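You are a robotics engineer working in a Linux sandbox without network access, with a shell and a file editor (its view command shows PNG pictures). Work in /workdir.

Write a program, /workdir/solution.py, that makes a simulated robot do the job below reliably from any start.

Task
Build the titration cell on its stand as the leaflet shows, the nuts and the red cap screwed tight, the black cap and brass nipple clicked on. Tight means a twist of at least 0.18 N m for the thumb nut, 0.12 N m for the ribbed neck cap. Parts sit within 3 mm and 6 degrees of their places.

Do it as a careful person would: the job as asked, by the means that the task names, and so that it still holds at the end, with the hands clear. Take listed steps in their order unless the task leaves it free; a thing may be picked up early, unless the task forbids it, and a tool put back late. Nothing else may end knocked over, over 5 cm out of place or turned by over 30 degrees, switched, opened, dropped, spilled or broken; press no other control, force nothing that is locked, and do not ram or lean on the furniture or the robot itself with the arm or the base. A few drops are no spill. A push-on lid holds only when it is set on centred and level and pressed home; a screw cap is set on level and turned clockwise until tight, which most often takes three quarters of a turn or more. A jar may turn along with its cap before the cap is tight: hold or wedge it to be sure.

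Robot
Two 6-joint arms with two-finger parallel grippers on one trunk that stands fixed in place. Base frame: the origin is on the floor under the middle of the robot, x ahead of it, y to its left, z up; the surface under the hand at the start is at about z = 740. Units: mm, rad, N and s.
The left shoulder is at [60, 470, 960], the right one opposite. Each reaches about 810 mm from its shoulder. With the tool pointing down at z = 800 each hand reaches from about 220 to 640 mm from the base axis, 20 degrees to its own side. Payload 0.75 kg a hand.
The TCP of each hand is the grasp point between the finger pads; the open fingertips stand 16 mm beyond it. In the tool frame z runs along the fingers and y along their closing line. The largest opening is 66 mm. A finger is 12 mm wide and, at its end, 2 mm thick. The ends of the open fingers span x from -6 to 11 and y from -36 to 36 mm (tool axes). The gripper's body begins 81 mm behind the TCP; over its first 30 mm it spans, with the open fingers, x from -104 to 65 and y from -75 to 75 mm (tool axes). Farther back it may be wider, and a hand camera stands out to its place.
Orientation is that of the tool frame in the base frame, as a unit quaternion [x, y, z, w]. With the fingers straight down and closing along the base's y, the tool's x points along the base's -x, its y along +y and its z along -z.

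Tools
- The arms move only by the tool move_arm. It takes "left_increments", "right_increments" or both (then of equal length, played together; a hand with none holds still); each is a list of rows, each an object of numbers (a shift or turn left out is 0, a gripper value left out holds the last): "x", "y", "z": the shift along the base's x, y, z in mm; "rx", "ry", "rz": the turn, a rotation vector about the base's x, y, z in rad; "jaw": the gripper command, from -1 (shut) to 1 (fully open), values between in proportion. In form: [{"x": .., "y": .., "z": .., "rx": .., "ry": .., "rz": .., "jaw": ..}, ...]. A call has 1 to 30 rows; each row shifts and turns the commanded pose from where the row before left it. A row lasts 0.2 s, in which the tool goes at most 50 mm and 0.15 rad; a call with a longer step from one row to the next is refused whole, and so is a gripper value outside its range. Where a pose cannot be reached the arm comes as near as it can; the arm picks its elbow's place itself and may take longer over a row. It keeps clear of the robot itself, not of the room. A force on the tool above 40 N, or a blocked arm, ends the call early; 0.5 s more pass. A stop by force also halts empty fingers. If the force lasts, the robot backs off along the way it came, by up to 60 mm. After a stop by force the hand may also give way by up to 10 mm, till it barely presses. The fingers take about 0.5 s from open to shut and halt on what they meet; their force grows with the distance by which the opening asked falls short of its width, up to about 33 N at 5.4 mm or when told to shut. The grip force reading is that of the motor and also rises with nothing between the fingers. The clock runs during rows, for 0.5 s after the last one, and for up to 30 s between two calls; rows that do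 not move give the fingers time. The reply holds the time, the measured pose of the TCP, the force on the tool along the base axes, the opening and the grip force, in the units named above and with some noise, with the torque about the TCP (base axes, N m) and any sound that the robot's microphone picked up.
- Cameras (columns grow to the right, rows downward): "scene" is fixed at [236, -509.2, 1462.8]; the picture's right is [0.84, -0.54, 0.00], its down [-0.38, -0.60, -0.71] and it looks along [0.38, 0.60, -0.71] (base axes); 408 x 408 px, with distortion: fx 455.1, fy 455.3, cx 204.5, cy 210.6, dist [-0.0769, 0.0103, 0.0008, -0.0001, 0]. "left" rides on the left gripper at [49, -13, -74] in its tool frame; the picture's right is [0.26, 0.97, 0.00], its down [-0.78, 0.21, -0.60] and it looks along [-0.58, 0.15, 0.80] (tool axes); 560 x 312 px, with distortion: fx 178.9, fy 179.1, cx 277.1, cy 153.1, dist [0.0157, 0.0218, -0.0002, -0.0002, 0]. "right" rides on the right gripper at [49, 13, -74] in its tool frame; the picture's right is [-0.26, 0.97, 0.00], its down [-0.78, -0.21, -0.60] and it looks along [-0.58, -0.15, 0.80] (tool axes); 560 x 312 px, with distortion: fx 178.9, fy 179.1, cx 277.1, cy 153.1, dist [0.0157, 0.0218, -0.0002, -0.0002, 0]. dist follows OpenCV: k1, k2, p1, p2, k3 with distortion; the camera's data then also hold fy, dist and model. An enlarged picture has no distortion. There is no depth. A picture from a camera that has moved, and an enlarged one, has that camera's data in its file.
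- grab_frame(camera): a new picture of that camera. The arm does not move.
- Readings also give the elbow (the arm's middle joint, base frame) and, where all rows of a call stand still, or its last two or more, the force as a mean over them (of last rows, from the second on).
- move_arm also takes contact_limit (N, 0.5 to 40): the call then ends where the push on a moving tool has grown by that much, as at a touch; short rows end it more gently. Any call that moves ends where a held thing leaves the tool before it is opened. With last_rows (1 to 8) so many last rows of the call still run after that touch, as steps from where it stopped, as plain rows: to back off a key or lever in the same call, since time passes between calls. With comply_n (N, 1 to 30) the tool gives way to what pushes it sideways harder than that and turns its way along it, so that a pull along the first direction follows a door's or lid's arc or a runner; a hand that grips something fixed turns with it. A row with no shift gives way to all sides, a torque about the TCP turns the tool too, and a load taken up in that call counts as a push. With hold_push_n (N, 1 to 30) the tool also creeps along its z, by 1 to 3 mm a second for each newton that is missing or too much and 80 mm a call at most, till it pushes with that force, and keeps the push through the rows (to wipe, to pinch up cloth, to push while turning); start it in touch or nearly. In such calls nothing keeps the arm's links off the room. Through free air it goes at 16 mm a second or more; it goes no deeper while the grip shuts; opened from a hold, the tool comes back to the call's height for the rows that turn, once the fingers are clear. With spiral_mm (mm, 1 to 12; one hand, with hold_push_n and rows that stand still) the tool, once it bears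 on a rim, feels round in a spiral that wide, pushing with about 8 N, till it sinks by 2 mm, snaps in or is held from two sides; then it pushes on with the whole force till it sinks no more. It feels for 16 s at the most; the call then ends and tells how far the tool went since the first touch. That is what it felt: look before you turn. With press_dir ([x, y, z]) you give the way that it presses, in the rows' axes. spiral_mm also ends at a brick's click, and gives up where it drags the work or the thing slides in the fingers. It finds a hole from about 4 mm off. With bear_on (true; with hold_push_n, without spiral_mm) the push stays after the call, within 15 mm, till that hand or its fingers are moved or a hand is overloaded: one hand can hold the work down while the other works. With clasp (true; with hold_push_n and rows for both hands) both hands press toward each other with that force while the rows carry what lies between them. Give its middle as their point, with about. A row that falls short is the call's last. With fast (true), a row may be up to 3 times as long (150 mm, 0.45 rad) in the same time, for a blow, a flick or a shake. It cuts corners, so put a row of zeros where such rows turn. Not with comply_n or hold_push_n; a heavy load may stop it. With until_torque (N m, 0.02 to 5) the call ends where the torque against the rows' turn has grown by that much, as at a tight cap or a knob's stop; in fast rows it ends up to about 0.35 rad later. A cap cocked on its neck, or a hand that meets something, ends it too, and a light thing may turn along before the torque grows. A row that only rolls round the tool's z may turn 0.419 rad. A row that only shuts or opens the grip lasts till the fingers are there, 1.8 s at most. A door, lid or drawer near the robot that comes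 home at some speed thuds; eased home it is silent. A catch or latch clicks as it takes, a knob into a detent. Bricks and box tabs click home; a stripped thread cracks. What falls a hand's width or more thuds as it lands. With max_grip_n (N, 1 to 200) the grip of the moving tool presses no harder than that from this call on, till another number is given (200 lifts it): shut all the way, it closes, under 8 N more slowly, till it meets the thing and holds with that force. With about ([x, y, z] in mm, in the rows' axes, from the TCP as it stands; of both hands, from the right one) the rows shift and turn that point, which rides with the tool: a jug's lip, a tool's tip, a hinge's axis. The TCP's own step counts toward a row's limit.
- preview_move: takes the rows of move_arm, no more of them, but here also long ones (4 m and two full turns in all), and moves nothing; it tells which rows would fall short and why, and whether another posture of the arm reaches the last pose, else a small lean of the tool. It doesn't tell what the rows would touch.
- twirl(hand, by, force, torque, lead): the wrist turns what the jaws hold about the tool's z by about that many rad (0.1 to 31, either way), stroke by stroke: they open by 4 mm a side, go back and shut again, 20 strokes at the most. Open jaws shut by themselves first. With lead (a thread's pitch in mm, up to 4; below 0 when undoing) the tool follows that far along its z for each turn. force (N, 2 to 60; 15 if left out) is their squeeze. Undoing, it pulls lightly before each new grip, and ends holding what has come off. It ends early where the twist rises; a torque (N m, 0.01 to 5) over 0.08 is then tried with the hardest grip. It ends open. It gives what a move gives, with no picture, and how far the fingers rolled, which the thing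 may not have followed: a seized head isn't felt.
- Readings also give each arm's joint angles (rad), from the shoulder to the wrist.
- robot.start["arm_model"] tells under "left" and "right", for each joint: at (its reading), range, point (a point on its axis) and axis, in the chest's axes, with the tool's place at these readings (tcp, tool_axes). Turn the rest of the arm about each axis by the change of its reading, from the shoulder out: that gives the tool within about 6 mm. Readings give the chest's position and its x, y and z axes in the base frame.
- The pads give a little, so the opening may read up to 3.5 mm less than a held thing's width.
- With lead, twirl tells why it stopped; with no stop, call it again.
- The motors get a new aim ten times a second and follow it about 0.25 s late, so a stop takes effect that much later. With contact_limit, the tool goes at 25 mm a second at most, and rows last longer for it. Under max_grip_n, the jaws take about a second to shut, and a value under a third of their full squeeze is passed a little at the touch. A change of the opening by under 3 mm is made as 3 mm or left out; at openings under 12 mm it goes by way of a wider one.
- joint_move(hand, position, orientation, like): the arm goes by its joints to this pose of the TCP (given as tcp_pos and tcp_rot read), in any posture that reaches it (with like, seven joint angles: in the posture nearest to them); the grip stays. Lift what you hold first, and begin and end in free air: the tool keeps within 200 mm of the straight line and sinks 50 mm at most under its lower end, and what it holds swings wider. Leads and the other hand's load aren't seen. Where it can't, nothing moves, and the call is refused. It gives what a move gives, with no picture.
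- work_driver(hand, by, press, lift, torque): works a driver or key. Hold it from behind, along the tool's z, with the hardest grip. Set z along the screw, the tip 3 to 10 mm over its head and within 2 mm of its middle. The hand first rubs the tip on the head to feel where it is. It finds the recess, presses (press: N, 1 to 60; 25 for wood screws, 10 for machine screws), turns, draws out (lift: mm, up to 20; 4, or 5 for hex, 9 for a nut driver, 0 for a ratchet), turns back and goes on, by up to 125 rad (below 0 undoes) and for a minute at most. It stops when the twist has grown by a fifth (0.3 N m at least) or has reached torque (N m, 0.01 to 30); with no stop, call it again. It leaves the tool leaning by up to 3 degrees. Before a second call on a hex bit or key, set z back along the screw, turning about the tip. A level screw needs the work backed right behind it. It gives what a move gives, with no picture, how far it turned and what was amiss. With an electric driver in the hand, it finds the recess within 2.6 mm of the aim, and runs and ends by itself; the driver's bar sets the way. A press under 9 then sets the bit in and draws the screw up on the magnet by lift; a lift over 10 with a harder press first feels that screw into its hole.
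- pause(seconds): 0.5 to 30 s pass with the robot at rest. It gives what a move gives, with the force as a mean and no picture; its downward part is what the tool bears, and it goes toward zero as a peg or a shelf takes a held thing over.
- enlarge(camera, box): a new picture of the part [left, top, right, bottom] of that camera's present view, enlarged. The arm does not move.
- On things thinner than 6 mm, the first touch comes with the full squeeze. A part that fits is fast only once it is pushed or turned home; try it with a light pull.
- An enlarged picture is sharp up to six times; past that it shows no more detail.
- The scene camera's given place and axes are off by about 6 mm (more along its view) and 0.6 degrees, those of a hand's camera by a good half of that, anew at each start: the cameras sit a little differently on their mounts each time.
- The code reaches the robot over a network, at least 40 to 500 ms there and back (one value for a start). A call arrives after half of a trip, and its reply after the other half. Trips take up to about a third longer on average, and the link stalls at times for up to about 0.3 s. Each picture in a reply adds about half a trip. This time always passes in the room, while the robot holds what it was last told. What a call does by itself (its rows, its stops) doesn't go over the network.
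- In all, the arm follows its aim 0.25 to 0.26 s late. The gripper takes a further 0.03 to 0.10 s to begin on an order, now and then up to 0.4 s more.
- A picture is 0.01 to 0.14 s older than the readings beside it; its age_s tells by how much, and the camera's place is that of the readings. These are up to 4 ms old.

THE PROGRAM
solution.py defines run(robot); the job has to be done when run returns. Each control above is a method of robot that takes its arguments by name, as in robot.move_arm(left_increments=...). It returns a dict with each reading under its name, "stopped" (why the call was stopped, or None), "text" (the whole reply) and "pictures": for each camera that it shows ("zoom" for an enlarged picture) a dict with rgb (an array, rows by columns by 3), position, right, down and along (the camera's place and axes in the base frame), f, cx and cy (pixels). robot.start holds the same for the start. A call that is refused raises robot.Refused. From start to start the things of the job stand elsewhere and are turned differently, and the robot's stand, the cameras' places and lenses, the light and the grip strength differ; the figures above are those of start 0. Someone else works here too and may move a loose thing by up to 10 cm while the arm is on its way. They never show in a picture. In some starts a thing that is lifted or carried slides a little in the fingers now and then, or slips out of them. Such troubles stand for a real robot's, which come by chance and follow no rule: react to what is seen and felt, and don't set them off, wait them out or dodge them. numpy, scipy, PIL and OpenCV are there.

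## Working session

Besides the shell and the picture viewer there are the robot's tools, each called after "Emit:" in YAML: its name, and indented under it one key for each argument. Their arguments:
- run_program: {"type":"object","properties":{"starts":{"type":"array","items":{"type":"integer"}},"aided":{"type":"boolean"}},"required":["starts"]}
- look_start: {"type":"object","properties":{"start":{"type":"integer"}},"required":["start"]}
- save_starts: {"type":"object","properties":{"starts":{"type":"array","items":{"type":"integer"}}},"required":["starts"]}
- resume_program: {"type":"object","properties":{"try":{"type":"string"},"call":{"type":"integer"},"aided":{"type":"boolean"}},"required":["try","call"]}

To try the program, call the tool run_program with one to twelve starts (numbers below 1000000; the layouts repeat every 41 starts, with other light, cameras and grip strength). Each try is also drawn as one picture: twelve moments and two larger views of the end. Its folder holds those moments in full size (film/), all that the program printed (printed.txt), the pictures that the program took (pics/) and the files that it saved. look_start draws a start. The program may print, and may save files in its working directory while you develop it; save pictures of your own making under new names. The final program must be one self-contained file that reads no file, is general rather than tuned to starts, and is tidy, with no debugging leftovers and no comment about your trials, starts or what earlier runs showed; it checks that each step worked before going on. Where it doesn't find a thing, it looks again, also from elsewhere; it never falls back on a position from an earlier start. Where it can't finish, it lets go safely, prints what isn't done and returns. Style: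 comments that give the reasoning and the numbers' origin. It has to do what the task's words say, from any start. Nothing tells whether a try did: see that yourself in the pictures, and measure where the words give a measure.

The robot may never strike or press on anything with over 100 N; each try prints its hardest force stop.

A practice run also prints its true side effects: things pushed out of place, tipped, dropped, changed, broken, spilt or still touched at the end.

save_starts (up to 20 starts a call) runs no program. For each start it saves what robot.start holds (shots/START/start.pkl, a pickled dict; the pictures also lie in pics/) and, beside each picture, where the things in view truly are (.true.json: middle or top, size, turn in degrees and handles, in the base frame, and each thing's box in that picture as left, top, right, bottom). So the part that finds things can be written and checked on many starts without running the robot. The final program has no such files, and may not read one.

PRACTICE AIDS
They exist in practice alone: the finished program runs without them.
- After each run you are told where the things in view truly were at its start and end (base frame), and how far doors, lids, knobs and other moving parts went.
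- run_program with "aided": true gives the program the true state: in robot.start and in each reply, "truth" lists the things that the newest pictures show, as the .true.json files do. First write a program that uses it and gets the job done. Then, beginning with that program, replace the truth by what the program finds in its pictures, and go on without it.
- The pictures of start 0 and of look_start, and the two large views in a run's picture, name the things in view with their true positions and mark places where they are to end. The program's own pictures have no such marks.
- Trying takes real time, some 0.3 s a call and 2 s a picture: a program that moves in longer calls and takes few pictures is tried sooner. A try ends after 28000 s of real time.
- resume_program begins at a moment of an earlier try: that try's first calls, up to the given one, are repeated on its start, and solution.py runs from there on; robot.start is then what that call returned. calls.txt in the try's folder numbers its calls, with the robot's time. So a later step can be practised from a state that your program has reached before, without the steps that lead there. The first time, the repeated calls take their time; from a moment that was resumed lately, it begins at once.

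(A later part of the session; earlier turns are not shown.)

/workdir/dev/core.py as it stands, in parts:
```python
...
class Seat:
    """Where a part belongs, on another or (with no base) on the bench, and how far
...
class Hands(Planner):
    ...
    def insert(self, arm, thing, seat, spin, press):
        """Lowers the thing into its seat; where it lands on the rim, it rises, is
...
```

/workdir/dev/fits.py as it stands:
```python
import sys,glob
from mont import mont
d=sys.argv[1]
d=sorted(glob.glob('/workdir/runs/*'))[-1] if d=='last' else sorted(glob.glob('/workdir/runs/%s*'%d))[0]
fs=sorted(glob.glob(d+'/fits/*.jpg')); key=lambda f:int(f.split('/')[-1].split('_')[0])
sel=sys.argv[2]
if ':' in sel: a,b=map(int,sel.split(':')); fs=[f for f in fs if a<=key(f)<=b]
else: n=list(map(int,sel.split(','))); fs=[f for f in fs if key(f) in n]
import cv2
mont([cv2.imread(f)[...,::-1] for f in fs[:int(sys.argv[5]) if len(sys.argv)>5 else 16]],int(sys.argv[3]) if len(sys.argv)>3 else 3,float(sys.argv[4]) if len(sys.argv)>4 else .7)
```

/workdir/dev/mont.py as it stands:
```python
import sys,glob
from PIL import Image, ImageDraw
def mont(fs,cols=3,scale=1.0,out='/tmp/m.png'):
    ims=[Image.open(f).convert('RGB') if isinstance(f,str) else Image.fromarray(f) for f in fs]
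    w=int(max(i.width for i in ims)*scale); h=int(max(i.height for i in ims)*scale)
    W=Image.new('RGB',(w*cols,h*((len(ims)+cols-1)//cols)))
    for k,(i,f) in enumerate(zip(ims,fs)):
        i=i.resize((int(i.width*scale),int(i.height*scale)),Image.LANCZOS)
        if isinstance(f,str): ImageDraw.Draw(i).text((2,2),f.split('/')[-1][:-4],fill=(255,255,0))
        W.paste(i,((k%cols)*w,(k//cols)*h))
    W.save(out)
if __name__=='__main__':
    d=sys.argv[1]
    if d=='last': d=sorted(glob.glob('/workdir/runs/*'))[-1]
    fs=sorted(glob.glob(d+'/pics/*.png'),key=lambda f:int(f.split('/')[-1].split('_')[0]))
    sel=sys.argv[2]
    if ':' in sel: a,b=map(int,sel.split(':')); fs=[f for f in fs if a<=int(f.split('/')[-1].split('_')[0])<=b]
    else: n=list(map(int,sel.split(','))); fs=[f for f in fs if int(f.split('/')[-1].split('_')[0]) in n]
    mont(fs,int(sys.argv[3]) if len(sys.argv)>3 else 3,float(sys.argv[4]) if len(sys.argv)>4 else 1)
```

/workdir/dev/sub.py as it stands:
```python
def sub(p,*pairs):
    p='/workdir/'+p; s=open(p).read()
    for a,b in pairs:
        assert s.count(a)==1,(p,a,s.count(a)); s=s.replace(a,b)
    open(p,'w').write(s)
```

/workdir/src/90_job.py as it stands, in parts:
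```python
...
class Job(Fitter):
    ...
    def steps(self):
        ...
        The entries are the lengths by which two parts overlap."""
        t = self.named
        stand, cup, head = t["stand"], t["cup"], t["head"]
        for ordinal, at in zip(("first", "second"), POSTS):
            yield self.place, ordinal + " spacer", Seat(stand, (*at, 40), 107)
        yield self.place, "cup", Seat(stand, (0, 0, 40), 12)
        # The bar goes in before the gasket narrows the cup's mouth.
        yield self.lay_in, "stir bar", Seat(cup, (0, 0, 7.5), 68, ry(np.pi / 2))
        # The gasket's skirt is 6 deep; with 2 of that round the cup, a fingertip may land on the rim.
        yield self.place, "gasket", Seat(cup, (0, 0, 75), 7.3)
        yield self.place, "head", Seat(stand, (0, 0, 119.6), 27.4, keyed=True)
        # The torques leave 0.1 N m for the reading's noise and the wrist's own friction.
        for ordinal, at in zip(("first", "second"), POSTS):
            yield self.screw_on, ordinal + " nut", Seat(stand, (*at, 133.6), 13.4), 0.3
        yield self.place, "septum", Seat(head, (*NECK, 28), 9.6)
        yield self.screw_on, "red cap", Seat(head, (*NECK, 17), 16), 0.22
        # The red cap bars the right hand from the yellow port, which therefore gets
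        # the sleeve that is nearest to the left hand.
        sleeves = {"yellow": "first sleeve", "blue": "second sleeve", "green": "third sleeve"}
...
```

Emit:
run_program:
  starts: [60,83,89,90,93,94,95,82,84,97]

```text
start 60: the program ran to its end; ended at 1759 s after 1099 calls; force stops 0; side effects: none; picture: runs/063_start60/film.png
truly, at the start (base frame, mm): cell stand middle [487.0, 62.0, 813.0], turned -104.0 degrees; cell cup middle [616.0, 232.0, 777.0], turned -113.0 degrees; cell gasket middle [402.0, 228.0, 745.0], turned -64.0 degrees; cell head middle [381.0, 397.0, 754.0], turned -98.0 degrees; spacer middle [467.0, -105.0, 784.0], turned -96.0 degrees; spacer middle [462.0, -160.0, 784.0], turned -96.0 degrees; small stir bar middle [457.0, -214.0, 756.0], turned -96.0 degrees; joint sleeve middle [413.0, -99.0, 754.0], turned -96.0 degrees; joint sleeve middle [407.0, -154.0, 754.0], turned -96.0 degrees; joint sleeve middle [402.0, -209.0, 754.0], turned -96.0 degrees; septum plug middle [397.0, -264.0, 751.0], turned -96.0 degrees; generator electrode middle [598.0, -163.0, 806.0], turned -75.0 degrees; indicator electrode middle [623.0, -260.0, 810.0], turned -75.0 degrees; gas inlet middle [585.0, -115.0, 807.0], turned -75.0 degrees; bead tube middle [611.0, -211.0, 848.0], turned -75.0 degrees; vent stopper middle [451.0, -269.0, 754.0], turned -96.0 degrees
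truly, at the end (base frame, mm): cell stand middle [382.0, 31.0, 813.0], turned -103.0 degrees; cell cup middle [382.0, 31.0, 817.0], turned 135.0 degrees; cell gasket middle [383.0, 31.0, 854.0], turned -86.0 degrees; cell head middle [382.0, 31.0, 873.0], turned -103.0 degrees; spacer middle [395.0, 85.0, 820.0], turned -120.0 degrees; spacer middle [369.0, -23.0, 820.0], turned -81.0 degrees; small stir bar middle [382.0, 32.0, 788.0], turned -12.0 degrees; joint sleeve middle [394.0, 11.0, 872.0], turned -173.0 degrees; joint sleeve middle [403.0, 43.0, 872.0], turned -119.0 degrees; joint sleeve middle [370.0, 50.0, 872.0], turned -118.0 degrees; septum plug middle [363.0, 18.0, 886.0], turned -112.0 degrees; generator electrode middle [403.0, 43.0, 859.0], turned -48.0 degrees; indicator electrode middle [394.0, 11.0, 862.0], turned -71.0 degrees; gas inlet middle [371.0, 50.0, 859.0], turned -61.0 degrees; bead tube middle [403.0, 44.0, 928.0], turned -44.0 degrees; vent stopper middle [403.0, 43.0, 959.0], turned -121.0 degrees
ALL DONE

start 83: the program ran to its end; ended at 1978 s after 1116 calls; force stops 0; side effects: none; picture: runs/063_start83/film.png
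truly, at the start (base frame, mm): cell stand middle [447.0, 98.0, 813.0], turned -92.0 degrees; cell cup middle [583.0, 144.0, 777.0], turned -68.0 degrees; cell gasket middle [412.0, 250.0, 745.0], turned -103.0 degrees; cell head middle [463.0, 417.0, 754.0], turned -85.0 degrees; spacer middle [475.0, -70.0, 784.0], turned -107.0 degrees; spacer middle [460.0, -123.0, 784.0], turned -107.0 degrees; small stir bar middle [444.0, -176.0, 756.0], turned -107.0 degrees; joint sleeve middle [422.0, -55.0, 754.0], turned -107.0 degrees; joint sleeve middle [407.0, -108.0, 754.0], turned -107.0 degrees; joint sleeve middle [391.0, -160.0, 754.0], turned -107.0 degrees; septum plug middle [376.0, -213.0, 751.0], turned -107.0 degrees; generator electrode middle [644.0, -132.0, 806.0], turned -105.0 degrees; indicator electrode middle [618.0, -228.0, 810.0], turned -105.0 degrees; gas inlet middle [657.0, -84.0, 807.0], turned -105.0 degrees; bead tube middle [631.0, -180.0, 848.0], turned -105.0 degrees; vent stopper middle [428.0, -229.0, 754.0], turned -107.0 degrees
truly, at the end (base frame, mm): cell stand middle [395.0, 96.0, 813.0], turned -86.0 degrees; cell cup middle [395.0, 96.0, 817.0], turned -125.0 degrees; cell gasket middle [395.0, 97.0, 854.0], turned -120.0 degrees; cell head middle [395.0, 96.0, 873.0], turned -86.0 degrees; spacer middle [399.0, 42.0, 820.0], turned -133.0 degrees; small stir bar middle [395.0, 95.0, 788.0], turned 4.0 degrees; joint sleeve middle [413.0, 81.0, 872.0], turned 139.0 degrees; joint sleeve middle [411.0, 114.0, 872.0], turned -83.0 degrees; joint sleeve middle [378.0, 112.0, 872.0], turned -131.0 degrees; septum plug middle [379.0, 79.0, 886.0], turned -145.0 degrees; generator electrode middle [411.0, 114.0, 859.0],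 turned -39.0 degrees; indicator electrode middle [413.0, 81.0, 862.0], turned -124.0 degrees; gas inlet middle [378.0, 111.0, 859.0], turned -66.0 degrees; bead tube middle [411.0, 114.0, 928.0], turned -99.0 degrees; vent stopper middle [411.0, 114.0, 959.0], turned -136.0 degrees; thumb nut middle [399.0, 41.0, 881.0], turned -153.0 degrees
ALL DONE

start 89: the program ran to its end; ended at 2127 s after 1068 calls; force stops 0; side effects: none; picture: runs/063_start89/film.png
truly, at the start (base frame, mm): cell stand middle [476.0, 52.0, 813.0], turned -86.0 degrees; cell cup middle [651.0, 153.0, 777.0], turned -70.0 degrees; cell gasket middle [409.0, 198.0, 745.0], turned -123.0 degrees; cell head middle [427.0, 414.0, 754.0], turned -68.0 degrees; spacer middle [539.0, -112.0, 784.0], turned -93.0 degrees; spacer middle [536.0, -167.0, 784.0], turned -93.0 degrees; small stir bar middle [533.0, -222.0, 756.0], turned -93.0 degrees; joint sleeve middle [484.0, -109.0, 754.0], turned -93.0 degrees; joint sleeve middle [481.0, -164.0, 754.0], turned -93.0 degrees; joint sleeve middle [478.0, -219.0, 754.0], turned -93.0 degrees; septum plug middle [475.0, -274.0, 751.0], turned -93.0 degrees; generator electrode middle [658.0, -130.0, 806.0], turned -93.0 degrees; indicator electrode middle [652.0, -230.0, 810.0], turned -93.0 degrees; gas inlet middle [661.0, -80.0, 807.0], turned -93.0 degrees; bead tube middle [655.0, -180.0, 848.0], turned -93.0 degrees; vent stopper middle [530.0, -277.0, 754.0], turned -93.0 degrees
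truly, at the end (base frame, mm): cell stand middle [372.0, -1.0, 813.0], turned -89.0 degrees; cell cup middle [373.0, -1.0, 817.0], turned -84.0 degrees; cell gasket middle [372.0, 0.0, 854.0], turned 179.0 degrees; cell head middle [373.0, -1.0, 873.0], turned -89.0 degrees; spacer middle [374.0, -56.0, 820.0], turned -73.0 degrees; small stir bar middle [373.0, -1.0, 788.0], turned -178.0 degrees; joint sleeve middle [390.0, -17.0, 872.0], turned -119.0 degrees; joint sleeve middle [389.0, 17.0, 872.0], turned -74.0 degrees; joint sleeve middle [356.0, 16.0, 872.0], turned -52.0 degrees; septum plug middle [357.0, -17.0, 886.0], turned -63.0 degrees; generator electrode middle [389.0, 17.0, 859.0], turned -68.0 degrees; indicator electrode middle [390.0, -18.0, 862.0], turned -73.0 degrees; gas inlet middle [356.0, 16.0, 859.0], turned -19.0 degrees; bead tube middle [390.0, 17.0, 928.0], turned -64.0 degrees; vent stopper middle [390.0, 17.0, 959.0], turned -34.0 degrees; thumb nut middle [371.0, 54.0, 881.0], turned -153.0 degrees
ALL DONE

start 90: the program ran to its end; ended at 1665 s after 1116 calls; force stops 0; side effects: none; picture: runs/063_start90/film.png
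truly, at the start (base frame, mm): cell stand middle [496.0, 84.0, 813.0], turned -95.0 degrees; cell cup middle [644.0, 259.0, 777.0], turned -75.0 degrees; cell gasket middle [356.0, 146.0, 745.0], turned -77.0 degrees; cell head middle [356.0, 344.0, 754.0], turned -91.0 degrees; spacer middle [460.0, -97.0, 784.0], turned -68.0 degrees; spacer middle [481.0, -148.0, 784.0], turned -68.0 degrees; small stir bar middle [501.0, -199.0, 756.0], turned -68.0 degrees; joint sleeve middle [409.0, -117.0, 754.0], turned -68.0 degrees; joint sleeve middle [430.0, -168.0, 754.0], turned -68.0 degrees; joint sleeve middle [450.0, -219.0, 754.0], turned -68.0 degrees; septum plug middle [470.0, -270.0, 751.0], turned -68.0 degrees; generator electrode middle [647.0, -127.0, 806.0], turned -92.0 degrees; indicator electrode middle [644.0, -227.0, 810.0], turned -92.0 degrees; gas inlet middle [649.0, -77.0, 807.0], turned -92.0 degrees; bead tube middle [646.0, -177.0, 848.0], turned -92.0 degrees; vent stopper middle [521.0, -250.0, 754.0], turned -68.0 degrees
truly, at the end (base frame, mm): cell stand middle [399.0, 103.0, 813.0], turned -100.0 degrees; cell cup middle [400.0, 102.0, 817.0], turned -102.0 degrees; cell gasket middle [400.0, 103.0, 854.0], turned -76.0 degrees; cell head middle [399.0, 103.0, 873.0], turned -100.0 degrees; spacer middle [409.0, 158.0, 820.0], turned -84.0 degrees; spacer middle [389.0, 49.0, 820.0], turned -48.0 degrees; small stir bar middle [399.0, 104.0, 788.0], turned -9.0 degrees; joint sleeve middle [414.0, 84.0, 872.0], turned -145.0 degrees; joint sleeve middle [419.0, 116.0, 872.0], turned 5.0 degrees; joint sleeve middle [386.0, 122.0, 872.0], turned 35.0 degrees; septum plug middle [380.0, 89.0, 886.0], turned 22.0 degrees; generator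 electrode middle [420.0, 116.0, 859.0], turned -34.0 degrees; indicator electrode middle [414.0, 84.0, 862.0], turned 23.0 degrees; bead tube middle [420.0, 115.0, 928.0], turned -35.0 degrees; vent stopper middle [420.0, 115.0, 959.0], turned 20.0 degrees; thumb nut middle [389.0, 49.0, 881.0], turned -117.0 degrees
ALL DONE

start 93: the program ran to its end; ended at 1663 s after 1108 calls; force stops 0; side effects: none; picture: runs/063_start93/film.png
truly, at the start (base frame, mm): cell stand middle [497.0, 56.0, 813.0], turned -99.0 degrees; cell cup middle [644.0, 266.0, 777.0], turned -92.0 degrees; cell gasket middle [504.0, 211.0, 745.0], turned -91.0 degrees; cell head middle [350.0, 315.0, 754.0], turned -84.0 degrees; spacer middle [428.0, -89.0, 784.0], turned -64.0 degrees; spacer middle [452.0, -139.0, 784.0], turned -64.0 degrees; small stir bar middle [477.0, -188.0, 756.0], turned -64.0 degrees; joint sleeve middle [379.0, -114.0, 754.0], turned -64.0 degrees; joint sleeve middle [403.0, -163.0, 754.0], turned -64.0 degrees; joint sleeve middle [427.0, -212.0, 754.0], turned -64.0 degrees; septum plug middle [452.0, -262.0, 751.0], turned -64.0 degrees; generator electrode middle [659.0, -172.0, 806.0], turned -96.0 degrees; indicator electrode middle [649.0, -271.0, 810.0], turned -96.0 degrees; gas inlet middle [664.0, -122.0, 807.0], turned -96.0 degrees; bead tube middle [654.0, -222.0, 848.0], turned -96.0 degrees; vent stopper middle [501.0, -237.0, 754.0], turned -64.0 degrees
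truly, at the end (base frame, mm): cell stand middle [403.0, 92.0, 813.0], turned -100.0 degrees; cell cup middle [404.0, 92.0, 817.0], turned -77.0 degrees; cell gasket middle [405.0, 93.0, 854.0], turned -102.0 degrees; cell head middle [404.0, 92.0, 873.0], turned -100.0 degrees; spacer middle [413.0, 146.0, 820.0], turned -12.0 degrees; spacer middle [394.0, 38.0, 820.0], turned -36.0 degrees; joint sleeve middle [418.0, 73.0, 872.0], turned -175.0 degrees; joint sleeve middle [424.0, 106.0, 872.0], turned 5.0 degrees; joint sleeve middle [390.0, 112.0, 872.0], turned 39.0 degrees; septum plug middle [385.0, 79.0, 886.0], turned 24.0 degrees; generator electrode middle [424.0, 106.0, 859.0], turned -43.0 degrees; indicator electrode middle [418.0, 73.0, 862.0], turned 22.0 degrees; gas inlet middle [391.0, 112.0, 859.0], turned -65.0 degrees; bead tube middle [424.0, 105.0, 928.0], turned -35.0 degrees; vent stopper middle [424.0, 106.0, 959.0], turned 21.0 degrees; thumb nut middle [413.0, 146.0, 881.0], turned -114.0 degrees
ALL DONE

start 94: the program ran to its end; ended at 2291 s after 1616 calls; force stops 0; side effects: none; picture: runs/063_start94/film.png
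truly, at the start (base frame, mm): cell stand middle [527.0, 90.0, 813.0], turned -96.0 degrees; cell cup middle [665.0, 119.0, 777.0], turned -78.0 degrees; cell gasket middle [374.0, 184.0, 745.0], turned -88.0 degrees; cell head middle [403.0, 375.0, 754.0], turned -64.0 degrees; spacer middle [479.0, -100.0, 784.0], turned -67.0 degrees; spacer middle [500.0, -150.0, 784.0], turned -67.0 degrees; small stir bar middle [522.0, -201.0, 756.0], turned -67.0 degrees; joint sleeve middle [428.0, -121.0, 754.0], turned -67.0 degrees; joint sleeve middle [450.0, -172.0, 754.0], turned -67.0 degrees; joint sleeve middle [471.0, -223.0, 754.0], turned -67.0 degrees; septum plug middle [492.0, -273.0, 751.0], turned -67.0 degrees; generator electrode middle [663.0, -113.0, 806.0], turned -90.0 degrees; indicator electrode middle [664.0, -213.0, 810.0], turned -90.0 degrees; gas inlet middle [663.0, -63.0, 807.0], turned -90.0 degrees; bead tube middle [664.0, -163.0, 848.0], turned -90.0 degrees; vent stopper middle [543.0, -252.0, 754.0], turned -67.0 degrees
truly, at the end (base frame, mm): cell stand middle [370.0, 6.0, 813.0], turned -105.0 degrees; cell cup middle [370.0, 6.0, 817.0], turned -81.0 degrees; cell gasket middle [371.0, 6.0, 854.0], turned -169.0 degrees; cell head middle [371.0, 6.0, 873.0], turned -106.0 degrees; spacer middle [385.0, 59.0, 820.0], turned -22.0 degrees; spacer middle [356.0, -47.0, 820.0], turned -50.0 degrees; joint sleeve middle [383.0, -13.0, 872.0], turned -120.0 degrees; joint sleeve middle [391.0, 19.0, 872.0], turned -90.0 degrees; joint sleeve middle [360.0, 26.0, 872.0], turned -28.0 degrees; septum plug middle [350.0, -5.0, 886.0], turned -36.0 degrees; indicator electrode middle [383.0, -13.0, 862.0], turned -33.0 degrees;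 gas inlet middle [359.0, 26.0, 859.0], turned -55.0 degrees; bead tube middle [391.0, 19.0, 928.0], turned -63.0 degrees; vent stopper middle [391.0, 19.0, 959.0], turned -46.0 degrees; thumb nut middle [385.0, 59.0, 881.0], turned -149.0 degrees; thumb nut middle [356.0, -47.0, 881.0], turned 81.0 degrees
ALL DONE

start 95: the program ran to its end; ended at 1791 s after 1154 calls; force stops 0; side effects: none; picture: runs/063_start95/film.png
truly, at the start (base frame, mm): cell stand middle [501.0, 68.0, 813.0], turned -110.0 degrees; cell cup middle [650.0, 174.0, 777.0], turned -82.0 degrees; cell gasket middle [394.0, 240.0, 745.0], turned -97.0 degrees; cell head middle [363.0, 391.0, 754.0], turned -79.0 degrees; spacer middle [443.0, -77.0, 784.0], turned -73.0 degrees; spacer middle [459.0, -129.0, 784.0], turned -73.0 degrees; small stir bar middle [475.0, -182.0, 756.0], turned -73.0 degrees; joint sleeve middle [390.0, -93.0, 754.0], turned -73.0 degrees; joint sleeve middle [407.0, -145.0, 754.0], turned -73.0 degrees; joint sleeve middle [423.0, -198.0, 754.0], turned -73.0 degrees; septum plug middle [439.0, -250.0, 751.0], turned -73.0 degrees; generator electrode middle [661.0, -170.0, 806.0], turned -94.0 degrees; indicator electrode middle [654.0, -270.0, 810.0], turned -94.0 degrees; gas inlet middle [664.0, -121.0, 807.0], turned -94.0 degrees; bead tube middle [657.0, -220.0, 848.0], turned -94.0 degrees; vent stopper middle [491.0, -234.0, 754.0], turned -73.0 degrees
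truly, at the end (base frame, mm): cell stand middle [426.0, 94.0, 813.0], turned -110.0 degrees; cell cup middle [427.0, 94.0, 817.0], turned -80.0 degrees; cell gasket middle [427.0, 93.0, 854.0], turned -111.0 degrees; cell head middle [427.0, 94.0, 873.0], turned -111.0 degrees; spacer middle [446.0, 146.0, 820.0], turned -99.0 degrees; spacer middle [407.0, 43.0, 820.0], turned -20.0 degrees; joint sleeve middle [436.0, 74.0, 872.0], turned -36.0 degrees; joint sleeve middle [448.0, 104.0, 872.0], turned -79.0 degrees; joint sleeve middle [418.0, 116.0, 872.0], turned -96.0 degrees; septum plug middle [406.0, 85.0, 886.0], turned -113.0 degrees; generator electrode middle [448.0, 105.0, 859.0], turned -40.0 degrees; indicator electrode middle [436.0, 74.0, 862.0], turned -7.0 degrees; gas inlet middle [418.0, 116.0, 859.0], turned -77.0 degrees; bead tube middle [448.0, 105.0, 928.0], turned -100.0 degrees; vent stopper middle [448.0, 105.0, 959.0], turned -93.0 degrees; thumb nut middle [407.0, 43.0, 881.0], turned 163.0 degrees
ALL DONE

start 82: the program ran to its end; ended at 1642 s after 1080 calls; force stops 0; side effects: none; picture: runs/063_start82/film.png
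truly, at the start (base frame, mm): cell stand middle [466.0, 80.0, 813.0], turned -92.0 degrees; cell cup middle [625.0, 138.0, 777.0], turned -81.0 degrees; cell gasket middle [417.0, 219.0, 745.0], turned -93.0 degrees; cell head middle [359.0, 355.0, 754.0], turned -86.0 degrees; spacer middle [514.0, -58.0, 784.0], turned -90.0 degrees; spacer middle [514.0, -113.0, 784.0], turned -90.0 degrees; small stir bar middle [514.0, -168.0, 756.0], turned -90.0 degrees; joint sleeve middle [459.0, -58.0, 754.0], turned -90.0 degrees; joint sleeve middle [459.0, -113.0, 754.0], turned -90.0 degrees; joint sleeve middle [459.0, -168.0, 754.0], turned -90.0 degrees; septum plug middle [459.0, -223.0, 751.0], turned -90.0 degrees; generator electrode middle [653.0, -80.0, 806.0], turned -90.0 degrees; indicator electrode middle [653.0, -180.0, 810.0], turned -90.0 degrees; gas inlet middle [653.0, -30.0, 807.0], turned -90.0 degrees; bead tube middle [653.0, -130.0, 848.0], turned -90.0 degrees; vent stopper middle [514.0, -223.0, 754.0], turned -90.0 degrees
truly, at the end (base frame, mm): cell stand middle [379.0, 83.0, 813.0], turned -97.0 degrees; cell cup middle [379.0, 82.0, 817.0], turned -76.0 degrees; cell gasket middle [380.0, 82.0, 854.0], turned -108.0 degrees; cell head middle [380.0, 82.0, 873.0], turned -98.0 degrees; spacer middle [387.0, 137.0, 820.0], turned -58.0 degrees; spacer middle [372.0, 29.0, 820.0], turned -72.0 degrees; small stir bar middle [381.0, 83.0, 788.0], turned 171.0 degrees; joint sleeve middle [394.0, 64.0, 872.0], turned -23.0 degrees; joint sleeve middle [399.0, 97.0, 872.0], turned -123.0 degrees; joint sleeve middle [366.0, 101.0, 872.0], turned -91.0 degrees; septum plug middle [361.0, 69.0, 886.0], turned -101.0 degrees; generator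 electrode middle [399.0, 97.0, 859.0], turned -79.0 degrees; indicator electrode middle [394.0, 65.0, 862.0], turned -123.0 degrees; gas inlet middle [366.0, 101.0, 859.0], turned -39.0 degrees; bead tube middle [399.0, 97.0, 928.0], turned -61.0 degrees; vent stopper middle [399.0, 97.0, 959.0], turned -99.0 degrees
ALL DONE

start 84: the program ran to its end; ended at 1623 s after 1092 calls; force stops 0; side effects: none; picture: runs/063_start84/film.png
truly, at the start (base frame, mm): cell stand middle [524.0, 77.0, 813.0], turned -78.0 degrees; cell cup middle [625.0, 241.0, 777.0], turned -68.0 degrees; cell gasket middle [369.0, 151.0, 745.0], turned -77.0 degrees; cell head middle [458.0, 390.0, 754.0], turned -64.0 degrees; spacer middle [443.0, -90.0, 784.0], turned -63.0 degrees; spacer middle [468.0, -139.0, 784.0], turned -63.0 degrees; small stir bar middle [493.0, -188.0, 756.0], turned -63.0 degrees; joint sleeve middle [394.0, -115.0, 754.0], turned -63.0 degrees; joint sleeve middle [419.0, -164.0, 754.0], turned -63.0 degrees; joint sleeve middle [444.0, -213.0, 754.0], turned -63.0 degrees; septum plug middle [469.0, -262.0, 751.0], turned -63.0 degrees; generator electrode middle [638.0, -130.0, 806.0], turned -75.0 degrees; indicator electrode middle [663.0, -227.0, 810.0], turned -75.0 degrees; gas inlet middle [626.0, -82.0, 807.0], turned -75.0 degrees; bead tube middle [651.0, -179.0, 848.0], turned -75.0 degrees; vent stopper middle [518.0, -237.0, 754.0], turned -63.0 degrees
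truly, at the end (base frame, mm): cell stand middle [394.0, 100.0, 813.0], turned -85.0 degrees; cell cup middle [394.0, 100.0, 817.0], turned -121.0 degrees; cell gasket middle [395.0, 99.0, 854.0], turned -82.0 degrees; cell head middle [394.0, 100.0, 873.0], turned -85.0 degrees; spacer middle [390.0, 154.0, 820.0], turned -15.0 degrees; spacer middle [399.0, 46.0, 820.0], turned -73.0 degrees; joint sleeve middle [413.0, 85.0, 872.0], turned -130.0 degrees; joint sleeve middle [410.0, 118.0, 872.0], turned 13.0 degrees; joint sleeve middle [377.0, 114.0, 872.0], turned 59.0 degrees; septum plug middle [380.0, 82.0, 886.0], turned 23.0 degrees; generator electrode middle [410.0, 118.0, 859.0], turned -33.0 degrees; indicator electrode middle [413.0, 85.0, 862.0], turned -41.0 degrees; gas inlet middle [377.0, 114.0, 859.0], turned -35.0 degrees; bead tube middle [410.0, 118.0, 928.0], turned -30.0 degrees; vent stopper middle [410.0, 118.0, 959.0], turned 25.0 degrees; thumb nut middle [389.0, 155.0, 881.0], turned 175.0 degrees
ALL DONE

start 97: the program ran to its end; ended at 1658 s after 1059 calls; force stops 0; side effects: none; picture: runs/063_start97/film.png
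truly, at the start (base frame, mm): cell stand middle [441.0, 78.0, 813.0], turned -87.0 degrees; cell cup middle [632.0, 236.0, 777.0], turned -86.0 degrees; cell gasket middle [389.0, 232.0, 745.0], turned -93.0 degrees; cell head middle [396.0, 368.0, 754.0], turned -98.0 degrees; spacer middle [383.0, -81.0, 784.0], turned -70.0 degrees; spacer middle [402.0, -133.0, 784.0], turned -70.0 degrees; small stir bar middle [421.0, -185.0, 756.0], turned -70.0 degrees; joint sleeve middle [331.0, -101.0, 754.0], turned -70.0 degrees; joint sleeve middle [351.0, -152.0, 754.0], turned -70.0 degrees; joint sleeve middle [370.0, -204.0, 754.0], turned -70.0 degrees; septum plug middle [389.0, -255.0, 751.0], turned -70.0 degrees; generator electrode middle [610.0, -72.0, 806.0], turned -70.0 degrees; indicator electrode middle [645.0, -166.0, 810.0], turned -70.0 degrees; gas inlet middle [593.0, -25.0, 807.0], turned -70.0 degrees; bead tube middle [627.0, -119.0, 848.0], turned -70.0 degrees; vent stopper middle [441.0, -236.0, 754.0], turned -70.0 degrees
truly, at the end (base frame, mm): cell stand middle [395.0, 99.0, 813.0], turned -96.0 degrees; cell cup middle [395.0, 99.0, 817.0], turned -72.0 degrees; cell gasket middle [396.0, 99.0, 854.0], turned -104.0 degrees; cell head middle [395.0, 99.0, 873.0], turned -96.0 degrees; spacer middle [401.0, 154.0, 820.0], turned -52.0 degrees; spacer middle [390.0, 45.0, 820.0], turned -97.0 degrees; joint sleeve middle [411.0, 80.0, 872.0], turned -20.0 degrees; joint sleeve middle [414.0, 113.0, 872.0], turned -80.0 degrees; joint sleeve middle [381.0, 116.0, 872.0], turned -80.0 degrees; septum plug middle [377.0, 84.0, 886.0], turned -99.0 degrees; bead tube middle [414.0, 113.0, 928.0], turned -54.0 degrees; vent stopper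 middle [414.0, 113.0, 959.0], turned -88.0 degrees; thumb nut middle [401.0, 154.0, 881.0], turned -176.0 degrees; ribbed neck cap middle [377.0, 84.0, 887.0], turned -142.0 degrees; contact cap middle [411.0, 80.0, 915.0], turned -131.0 degrees; hose nipple middle [381.0, 116.0, 915.0], turned -131.0 degrees
ALL DONE
```

```bash
cd /workdir && python3 dev/sm.py 063 | cut -c1-900; for d in runs/063_*; do echo $d $(grep -E "find (tray|rack)" $d/log.txt 2>/dev/null | awk '{printf "%s:%s ", $3,$4}'); done; cat dev/tries.py | head -20; python3 dev/tries.py 063
```

```text
063_start60 stir_bar@292(86) plan stir bar (-1,right,57) (0,left,90); plan stir bar (-6,right,80) (2,right,62) (2,left,90); bar [-0.9 -0.6  7.5] -0.28 | first_nut@457(100) T0.41/10 | second_nut@569(112) T0.41/16 | red_cap@672(72) T0.40/2 | second_sleeve@758(54) | nipple@982(77)
063_start82 stir_bar@257(58) plan stir bar (-1,right,46) (2,left,90); bar [-0.7  1.4  7.5] -0.36 | first_nut@430(109) T0.43/14 | second_nut@547(117) T0.38/10 | red_cap@647(71) T0.28/2 | first_sleeve@683(36) plan first sleeve (-1,left,28) | gas_inlet@893(65) plan gas inlet (4,right,51) (2,right,39)
063_start83 stir_bar@257(56) plan stir bar (0,right,57) (2,left,90); bar [ 1.2 -0.1  7.5] 0.22 | first_nut@430(112) T0.39/11 | second_nut@554(124) T0.40/18 | septum@632(78) | red_cap@705(73) T0.29/2 | stopper@1115(41) 1107 LOST stopper it is not in its place
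063_start84 stir_bar@283(53) plan stir bar (-1,right,46) (2,left,90); bar [ 0.7 -1.2  7.5] 0.36 | first_nut@458(114) T0.39/13 | second_nut@579(121) T0.38/15 | red_cap@675(66) T0.37/2
063_start89 stir_bar@262(57) plan stir bar (0,right,57) (1,right,90); bar [ 0.3 -0.1  7.5] 1.00 | first_nut@443(117) T0.42/10 | second_nut@556(113) T0.42/10 | red_cap@652(66) T0.34/3 | gas_inlet@886(36) plan gas inlet (-2,right,51) | black_cap@1003(69) 937 LOST black cap it is not where it was
063_start90 stir_bar@290(61) plan stir bar (-1,right,57) (2,left,90); bar [-2.  -0.6  7.5] -0.17 | first_nut@467(109) T0.37/11 | second_nut@567(100) T0.36/8 | red_cap@679(82) T0.49/10 | second_sleeve@786(60) | stopper@1115(41) 1107 LOST stopper it is not in its place
063_start93 stir_bar@260(58) plan stir bar (-2,right,46) (2,left,90); bar [-0.7  1.1  7.5] 0.75 | gasket@320(60) 290 AGAIN gasket | first_nut@480(110) T0.39/9 | second_nut@593(113) T0.37/11 | red_cap@691(69) T0.34/4 | third_sleeve@841(69) | stopper@1105(34) 1101 TEXT right hand out of reach, approached as far as the arm can: r
063_start94 stir_bar@268(67) plan stir bar (0,right,46) (-1,right,90); plan stir bar (-1,right,90); bar [-1.3 -1.7  7.5] 3.56 | gasket@762(494) 420 LOST gasket it does not go into its place; 557 LOST gasket it does not go into its place; 693 LOST gasket it does not go into its place | first_nut@930(132) T0.47/9 | second_nut@1066(136) T0.39/14 | red_cap@1181(85) T0.28/4 | gas_inlet@1455(62) plan gas inlet (-10,right,46) (7,right,57) (2,left,44)
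063_start95 stir_bar@264(65) plan stir bar (0,right,57) (1,left,90); bar [-1.7  1.4  7.5] -0.01 | gasket@363(99) | first_nut@534(126) T0.37/14 | second_nut@664(130) T0.40/13 | red_cap@778(82) T0.30/5
063_start97 stir_bar@254(55) plan stir bar (0,right,57) (2,left,90); bar [1.8 0.4 7.5] 0.35 | first_nut@435(116) T0.43/13 | second_nut@555(120) T0.41/15 | red_cap@653(67) T0.31/2 | nipple@963(84)
runs/063_start60 tray:0.65 rack:0.64
runs/063_start82 tray:0.67 rack:0.62
runs/063_start83 tray:0.63 rack:0.59
runs/063_start84 tray:0.66 rack:0.62
runs/063_start89 tray:0.63 rack:0.63
runs/063_start90 tray:0.64 rack:0.60
runs/063_start93 tray:0.60 rack:0.61
runs/063_start94 tray:0.63 rack:0.63
runs/063_start95 tray:0.65 rack:0.61
runs/063_start97 tray:0.63 rack:0.59
import sys,glob,re,collections
T=collections.defaultdict(list)
for pat in sys.argv[1:]:
  for d in sorted(glob.glob('/workdir/runs/%s*'%pat),key=lambda d:int(d.split('start')[-1])):
    cur=None
    for l in open(d+'/log.txt'):
        m=re.search(r'SAVED (\w+)_over',l)
        if m: cur=m.group(1); n=0; was=False
        elif cur:
            low=' lower ' in l
            if low and not was: n+=1
            if 'TEXT' not in l: was=low
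            if re.search('SEATED|LOST|FAILED',l): T[cur].append(n); cur=None
for k,v in T.items(): print(k,*v)
first_spacer 1 1 1 1 1 1 1 1 1 1
second_spacer 1 1 1 1 1 1 1 1 1 1
cup 1 1 1 1 1 1 1 1 1 1
gasket 1 1 1 1 1 1 1 1 14 14 14 6 8 1
head 1 1 1 1 1 1 3 1 2 1
first_nut 1 1 1 2 1 1 1 2 1 1
second_nut 1 1 2 1 1 1 1 1 1 2
septum 1 1 6 1 1 1 1 1 1 1
red_cap 2 2 1 1 1 1 1 1 2 1
first_sleeve 1 1 1 3 1 2 2 2 1 1
second_sleeve 3 1 1 1 2 3 1 2 1 2
third_sleeve 1 1 2 1 3 2 5 3 1 1
generator 1 1 1 1 1 1 1 1 1 1
indicator 1 1 1 1 1 1 1 1 1 1
gas_inlet 1 1 1 1 1 1 1 1 1 1
nipple 4 3 2 2 1 1 1 1 1 5
black_cap 1 1 1 2 1 1 1 1 1 1
bead_tube 1 1 1 1 1 1 1 1 1 1
stopper 1 1 1 1 1 1 1 1 1 1
```

```bash
cd /workdir && cat > dev/att.py <<'EOF'
import sys,re,glob
part=sys.argv[2]
for d in sorted(glob.glob('/workdir/runs/%s*'%sys.argv[1])):
    out=[];on=False;last=None
    for l in open(d+'/log.txt'):
        if 'grasped '+part in l: out.append('G'+l.split(part)[1].split()[0]+'/'+re.findall(r'\[(.*?)\]',l)[0].split()[-1])
        if 'SAVED %s_over'%part.replace(' ','_') in l: on=True
        if on and ' lower ' in l: last=l.split()[3]
        elif on and last and 'TEXT' not in l: out.append(last); last=None
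        if 'SEATED '+part in l: on=False; out.append(l.split(part)[1].strip())
    print(d.split('/')[-1],' '.join(out))
EOF
python3 dev/att.py 063 gasket; awk '$1+0>=280 && $1+0<=322' runs/063_start94/log.txt | cut -c1-130 | head -48; cd dev; python3 fits.py 063_start94 283:305 3 0.75 9
```

```text
063_start60 G6.10/0. 3.8 [ 0.7 -0.1  0.3] 0.20
063_start82 G5.70/-0.2 4.2 [-1.4 -1.   0.5] 0.16
063_start83 G6.70/0.7 3.1 [-1.5  0.2  0.3] 0.14
063_start84 G6.10/-0.3 G5.80/-0.5 3.6 [0.2 0.7 0.4] 0.19
063_start89 G6.70/0.5 3.0 [-0.8 -0.2  0.6] 0.07
063_start90 G6.50/0.3 G6.60/-1. 3.5 [0.1 0.2 0.6] 0.08
063_start93 G6.10/-0.1 3.7 [-1.4  1.1  1.9] 5.30 [-1.4  1.1  1.9] 5.30 G6.10/-2. 0.3 [-0.7  1.7  0.2] 0.11
063_start94 G6.70/-1.3 5.4 5.5 5.3 5.2 5.4 5.2 5.7 5.4 5.3 5.9 6.0 6.0 5.7 5.2 6.1 6.2 5.1 5.9 5.9 5.2 6.0 6.0 6.2 5.8 5.3 6.0 6.2 5.8 5.6 5.6 5.0 6.0 6.0 6.0 6.3 5.9 6.3 6.1 6.4 6.1 6.3 4.9 5.7 5.8 5.6 6.4 5.9 4.8 [0.  1.  0.6] 0.01
063_start95 G6.80/-2.3 5.5 5.2 5.2 5.3 5.4 4.8 5.4 0.5 [ 0.2 -1.4  0.6] 0.03
063_start97 G5.80/-0.4 3.6 [0.5 0.  0. ] 0.03
280 lifted 6.70 [-0.8  0.9 -2.9]
280 plan gasket (10, 'left', 0)
285.112 right cup 0.70 0.70 [205  93] d [ 0.2 -0.3  0. ] [ 0.  -0.   0.1] 0.47s
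285.113 right gasket 0.61 [218] d [ 1.4 -0.2  1.3] [ 0.3 -1.  -0. ] 0.24s
286.114 left cup 0.68 0.66 [157 280] d [0.5 0.2 0.1] [ 0.   0.  -0.1] 0.42s
286.115 left gasket 0.62 [146] d [ 0.5 -0.6 -0.3] [-0.   0.1  0. ] 0.07s
286 SAVED gasket_over call 286
287    sink 10.0 [ 0.4 -0.2 -2.9] [ 1.8 -3.2  0.5]
288    sink 6.5 [-0.3  1.   2.9] [ 4.9 -8.4  0.2]
289    sink 3.5 [ 0.2 -0.3  4.1] [-2.9  5.6  0.4]
290    lower 8.8 9.6 [ 0.5 -0.2  0.8] [ 0.5 -0.2  1. ]
291    lower 6.8 6.4 [-0.   0.  -0.4] [ 0.9 -1.8  1. ]
292    lower 4.4 5.5 [ 0.  -0.3  1.1] [-5.4  8.5  0.7]
293    lower 2.4 5.4 [-0.  -0.5  3. ] [ 0.3 -1.3  8. ]
295.116 right cup 0.72 0.67 [207 103] d [-0.  -0.2  0.2] [-0.  0.  0.] 0.47s
295.117 right gasket 0.63 [206] d [-0.3  1.2 -0.1] [ 0.1 -0.1 -0. ] 0.26s
296.118 left cup 0.72 0.66 [106 252] d [-0.1  0.1 -0. ] [ 0.  0. -0.] 0.79s
296.119 left gasket 0.62 [147] d [ 0.4 -0.6 -0.2] [-0.  0.  0.] 0.21s
297    sink 10.0 [ 0.3 -1.2  1. ] [ 1.8 -3.   1.4]
298    sink 6.5 [-0.4 -0.4  0.7] [ 0.4 -1.8  2.1]
299    sink 3.5 [-0.6  0.4  0.9] [ 0.9 -1.2  1.4]
300    lower 8.8 7.4 [-0.1  0.2 -1.5] [ 1.4 -2.9  1.4]
301    lower 5.4 5.5 [-0.4 -0.2  0.1] [ 1.4 -1.4  7. ]
303.120 right cup 0.70 0.66 [205 101] d [-0.1 -0.3  0.2] [-0.  0.  0.] 0.52s
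303.121 right gasket 0.63 [206] d [-0.2  0.9 -0. ] [ 0.1 -0.3 -0. ] 0.22s
304.122 left cup 0.64 0.66 [117 271] d [-0.   0.  -0.1] [-0.  0. -0.] 0.62s
304.123 left gasket 0.62 [146] d [ 0.3 -0.5 -0.2] [-0.   0.1  0. ] 0.13s
305    sink 10.0 [ 0.  -0.3  1.1] [-5.8  8.  -1.7]
306    sink 6.5 [ 1.2 -0.7  0.5] [ 0.9 -1.2  2.2]
307    sink 3.5 [ 1.  1. -2.] [ 5.7 -8.6 -0.6]
308    lower 6.8 8.5 [0.9 1.1 1.7] [ 4.8 -7.   0. ]
309    lower 4.8 5.3 [-1.1  0.8  0.3] [ 2.9 -5.6 11.5]
311.124 right cup 0.69 0.66 [200  99] d [0.2 0.  0. ] [-0.   0.  -0.1] 0.87s
311.125 right gasket 0.62 [209] d [-0.1  0.7  0.1] [-0.8 -0.8  0. ] 0.23s
312.126 left cup 0.73 0.68 [123 278] d [ 0. -0.  0.] [0. 0. 0.] 0.48s
312.127 left gasket 0.63 [144] d [ 0.3 -0.5 -0.1] [-0.  0.  0.] 0.19s
313    sink 10.0 [-2.4 -1.1  1. ] [-5.2  7.9 -2.1]
314    sink 6.5 [ 0.1  0.2 -0.3] [ 1.3 -2.5  2.2]
315    sink 3.5 [0.2 0.  0.3] [ 1.6 -2.   2.4]
316    lower 8.8 8.3 [ 0.6 -0.1 -0.5] [ 1.7 -2.6 -0.9]
317    lower 6.3 5.2 [-0.7  0.1 -1.1] [ 3.9 -6.7 10. ]
319.128 right cup 0.70 0.64 [204 101] d [-0.1 -0.8  0. ] [-0.   0.   0.1] 0.26s
319.129 right gasket 0.63 [207] d [ 0.   0.6 -0.1] [-0.3 -0.4 -0. ] 0.10s
320.130 left cup 0.68 0.66 [122 272] d [-0.   0.3 -0.1] [0. 0. 0.] 0.34s
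320.131 left gasket 0.63 [143] d [ 0.2 -0.2 -0.1] [-0. -0.  0.] 0.08s
321    sink 10.0 [-0.1  0.2 -0.1] [-4.9  8.2 -0.8]
322    sink 6.5 [-0.1  0.3  0.2] [-5.6  7.6 -1.1]
```

View /tmp/m.png

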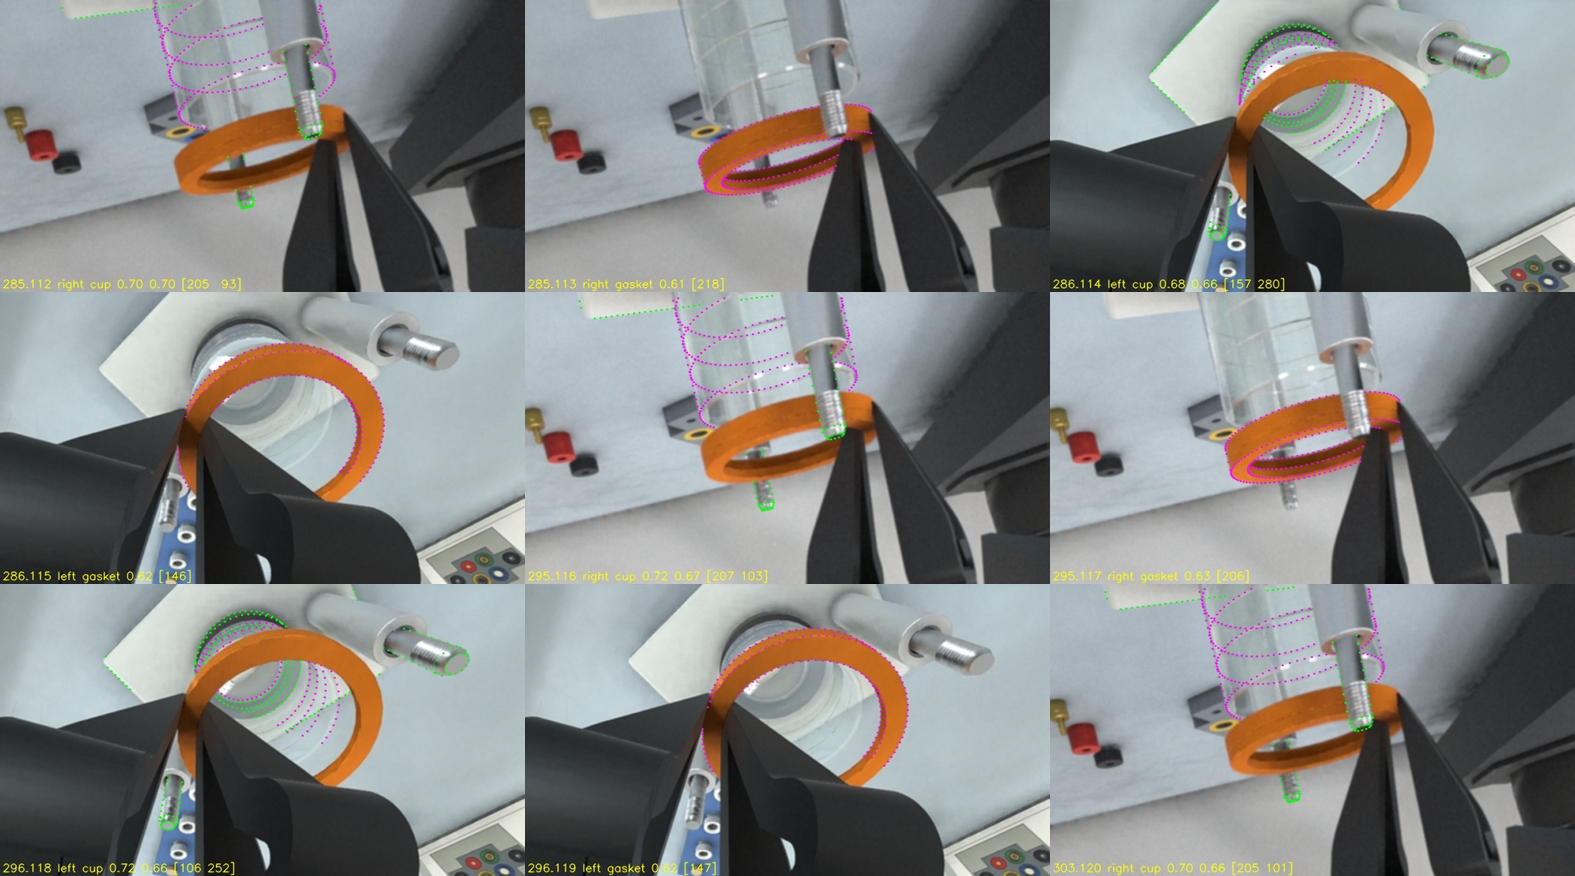

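```bash
cd /workdir && cat > /tmp/e.py <<'EOF'
import sys; sys.path.insert(0,'dev')
from sub import sub
sub('src/90_job.py',
('''        # The gasket's skirt is 6 deep; with 2 of that round the cup, a fingertip may land on the rim.
        yield self.place, "gasket", Seat(cup, (0, 0, 75), 7.3)
''','''        # A fingertip may land on the cup's rim as early as the gasket's skirt (6 deep) would. The
        # skirt has 2 mm of play, so any landing counts as within, and the look afterwards decides.
        yield self.place, "gasket", Seat(cup, (0, 0, 75), 9.5)
'''))
EOF
python3 /tmp/e.py; for s in 83 90; do awk '$1+0>=1104 && $1+0<=1116' runs/063_start$s/log.txt | cut -c1-130 | awk 'NR<=7 || /SEATED/'; done; for d in runs/063_*; do grep -B2 "SEATED stopper" $d/log.txt | cut -c1-60 | tr '\n' '|'; echo; done;  cd dev; python3 -c "
import glob,cv2
from mont import mont
fs=[]
for s in (83,90,60):
    g=sorted(glob.glob('/workdir/runs/063_start%d/fits/*.jpg'%s)); 
    fs+=[f for f in g if 1105<=int(f.split('/')[-1][:4])<=1107][:2] if s!=60 else g[-2:]
mont([cv2.imread(f)[...,::-1] for f in fs],2,1.0)"
```

```text
1106.321 left stopper 0.63 0.61 0.00 [118 150   0] d [0.7 1.3 0.5] [-3.2 -0.9  0. ] 0.21s
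1107.322 right stopper 0.43 0.62 0.00 [116 143   0] d [ 0.2 -0.7  0. ] [ 0.3 -0.1  0. ] 0.19s
1107 LOST stopper it is not in its place
1111.323 left stand 0.64 0.57 0.71 0.71 [201   9  23  26] d [ 0.3 -0.5 -0.1] [ 0.  -0.  -0.1] 2.05s
1111 SAVED lost call 1111
1113.324 left stopper 0.67 [99] d [ 0.2  0.1 -5.9] [-1.  -1.6 -0. ] 0.15s
1113.325 left stopper 0.51 [100] d [-1.9  1.2 -5.9] [-3.3 -6.7 -0. ] 0.06s
1115 SEATED stopper [ 0.2 -0.3 -0.1] 1.51
1106.319 left stopper 0.64 0.63 0.00 [118 147   0] d [0.1 0.5 0.5] [-3.  -0.2  0. ] 0.21s
1107.320 right stopper 0.45 0.66 0.00 [110 129   0] d [ 0.3 -0.5 -0. ] [0.5 0.2 0. ] 0.21s
1107 LOST stopper it is not in its place
1111.321 left stand 0.62 0.66 0.60 0.72 [210   7  14  26] d [0.3 0.8 0.6] [ 0.1 -0.   0.2] 2.04s
1111 SAVED lost call 1111
1113.322 left stopper 0.63 [99] d [-0.7  0.7 -5.1] [-0.8 -1.2  0. ] 0.14s
1113.323 left stopper 0.47 [102] d [-1.3  0.4 -6. ] [-3. -8. -0.] 0.05s
1115 SEATED stopper [-0.2 -0.1  0.2] 0.82
1096.312 left stopper 0.61 0.68 0.00 [118 147   0] d [-0.1  |1097.313 right stopper 0.56 0.71 0.00 [113 145   0] d [ 0.2 |1097 SEATED stopper [-0.5 -0.2  0.1] 2.34|
1077.290 left stopper 0.62 0.67 0.00 [118 151   0] d [-0.3  |1078.291 right stopper 0.54 0.70 0.00 [114 139   0] d [ 0.1 |1078 SEATED stopper [-0.5 -0.1  0.1] 2.98|
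1113.338 left stopper 0.67 [99] d [ 0.2  0.1 -5.9] [-1.  -1.|1115.339 left stopper 0.70 [89] d [ 0.5 -0.  -0.4] [0.3 0.3 |1115 SEATED stopper [ 0.2 -0.3 -0.1] 1.51|
1088.336 left stopper 0.63 0.63 0.00 [104 151   0] d [-0.  -|1089.337 right stopper 0.58 0.67 0.00 [112 142   0] d [-0.4 |1089 SEATED stopper [ 0.1  0.  -0.4] 0.96|
1065.298 left stopper 0.63 0.68 0.00 [ 92 132   0] d [-0.1 -|1066.299 right stopper 0.62 0.65 0.00 [108 138   0] d [ 0.  |1066 SEATED stopper [-0.2 -0.1 -0.2] 1.47|
1113.336 left stopper 0.63 [99] d [-0.7  0.7 -5.1] [-0.8 -1.|1115.337 left stopper 0.63 [91] d [ 0.4 -1.3 -0.9] [ 0.4  0.|1115 SEATED stopper [-0.2 -0.1  0.2] 0.82|
1104.299 left stopper 0.69 0.69 0.00 [111 155   0] d [-0.3 -|1105.300 right stopper 0.57 0.70 0.00 [114 144   0] d [-0.  |1105 SEATED stopper [-0.2  0.  -0.2] 1.53|
1612.552 left stopper 0.69 0.70 0.00 [ 88 139   0] d [-0.1 -|1613.553 right stopper 0.61 0.68 0.00 [116 151   0] d [0.1 0|1613 SEATED stopper [-0.1  0.  -0.4] 2.27|
1151.303 left stopper 0.61 0.64 0.00 [118 153   0] d [0.3 0.|1152.304 right stopper 0.48 0.66 0.00 [106 132   0] d [0.1 0|1152 SEATED stopper [-0.  -0.1  0.1] 2.86|
1055.295 left stopper 0.64 0.64 0.00 [114 146   0] d [-0.5  |1056.296 right stopper 0.53 0.66 0.00 [118 148   0] d [0.2 0|1056 SEATED stopper [-0.4  0.1 -0.2] 1.41|
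```

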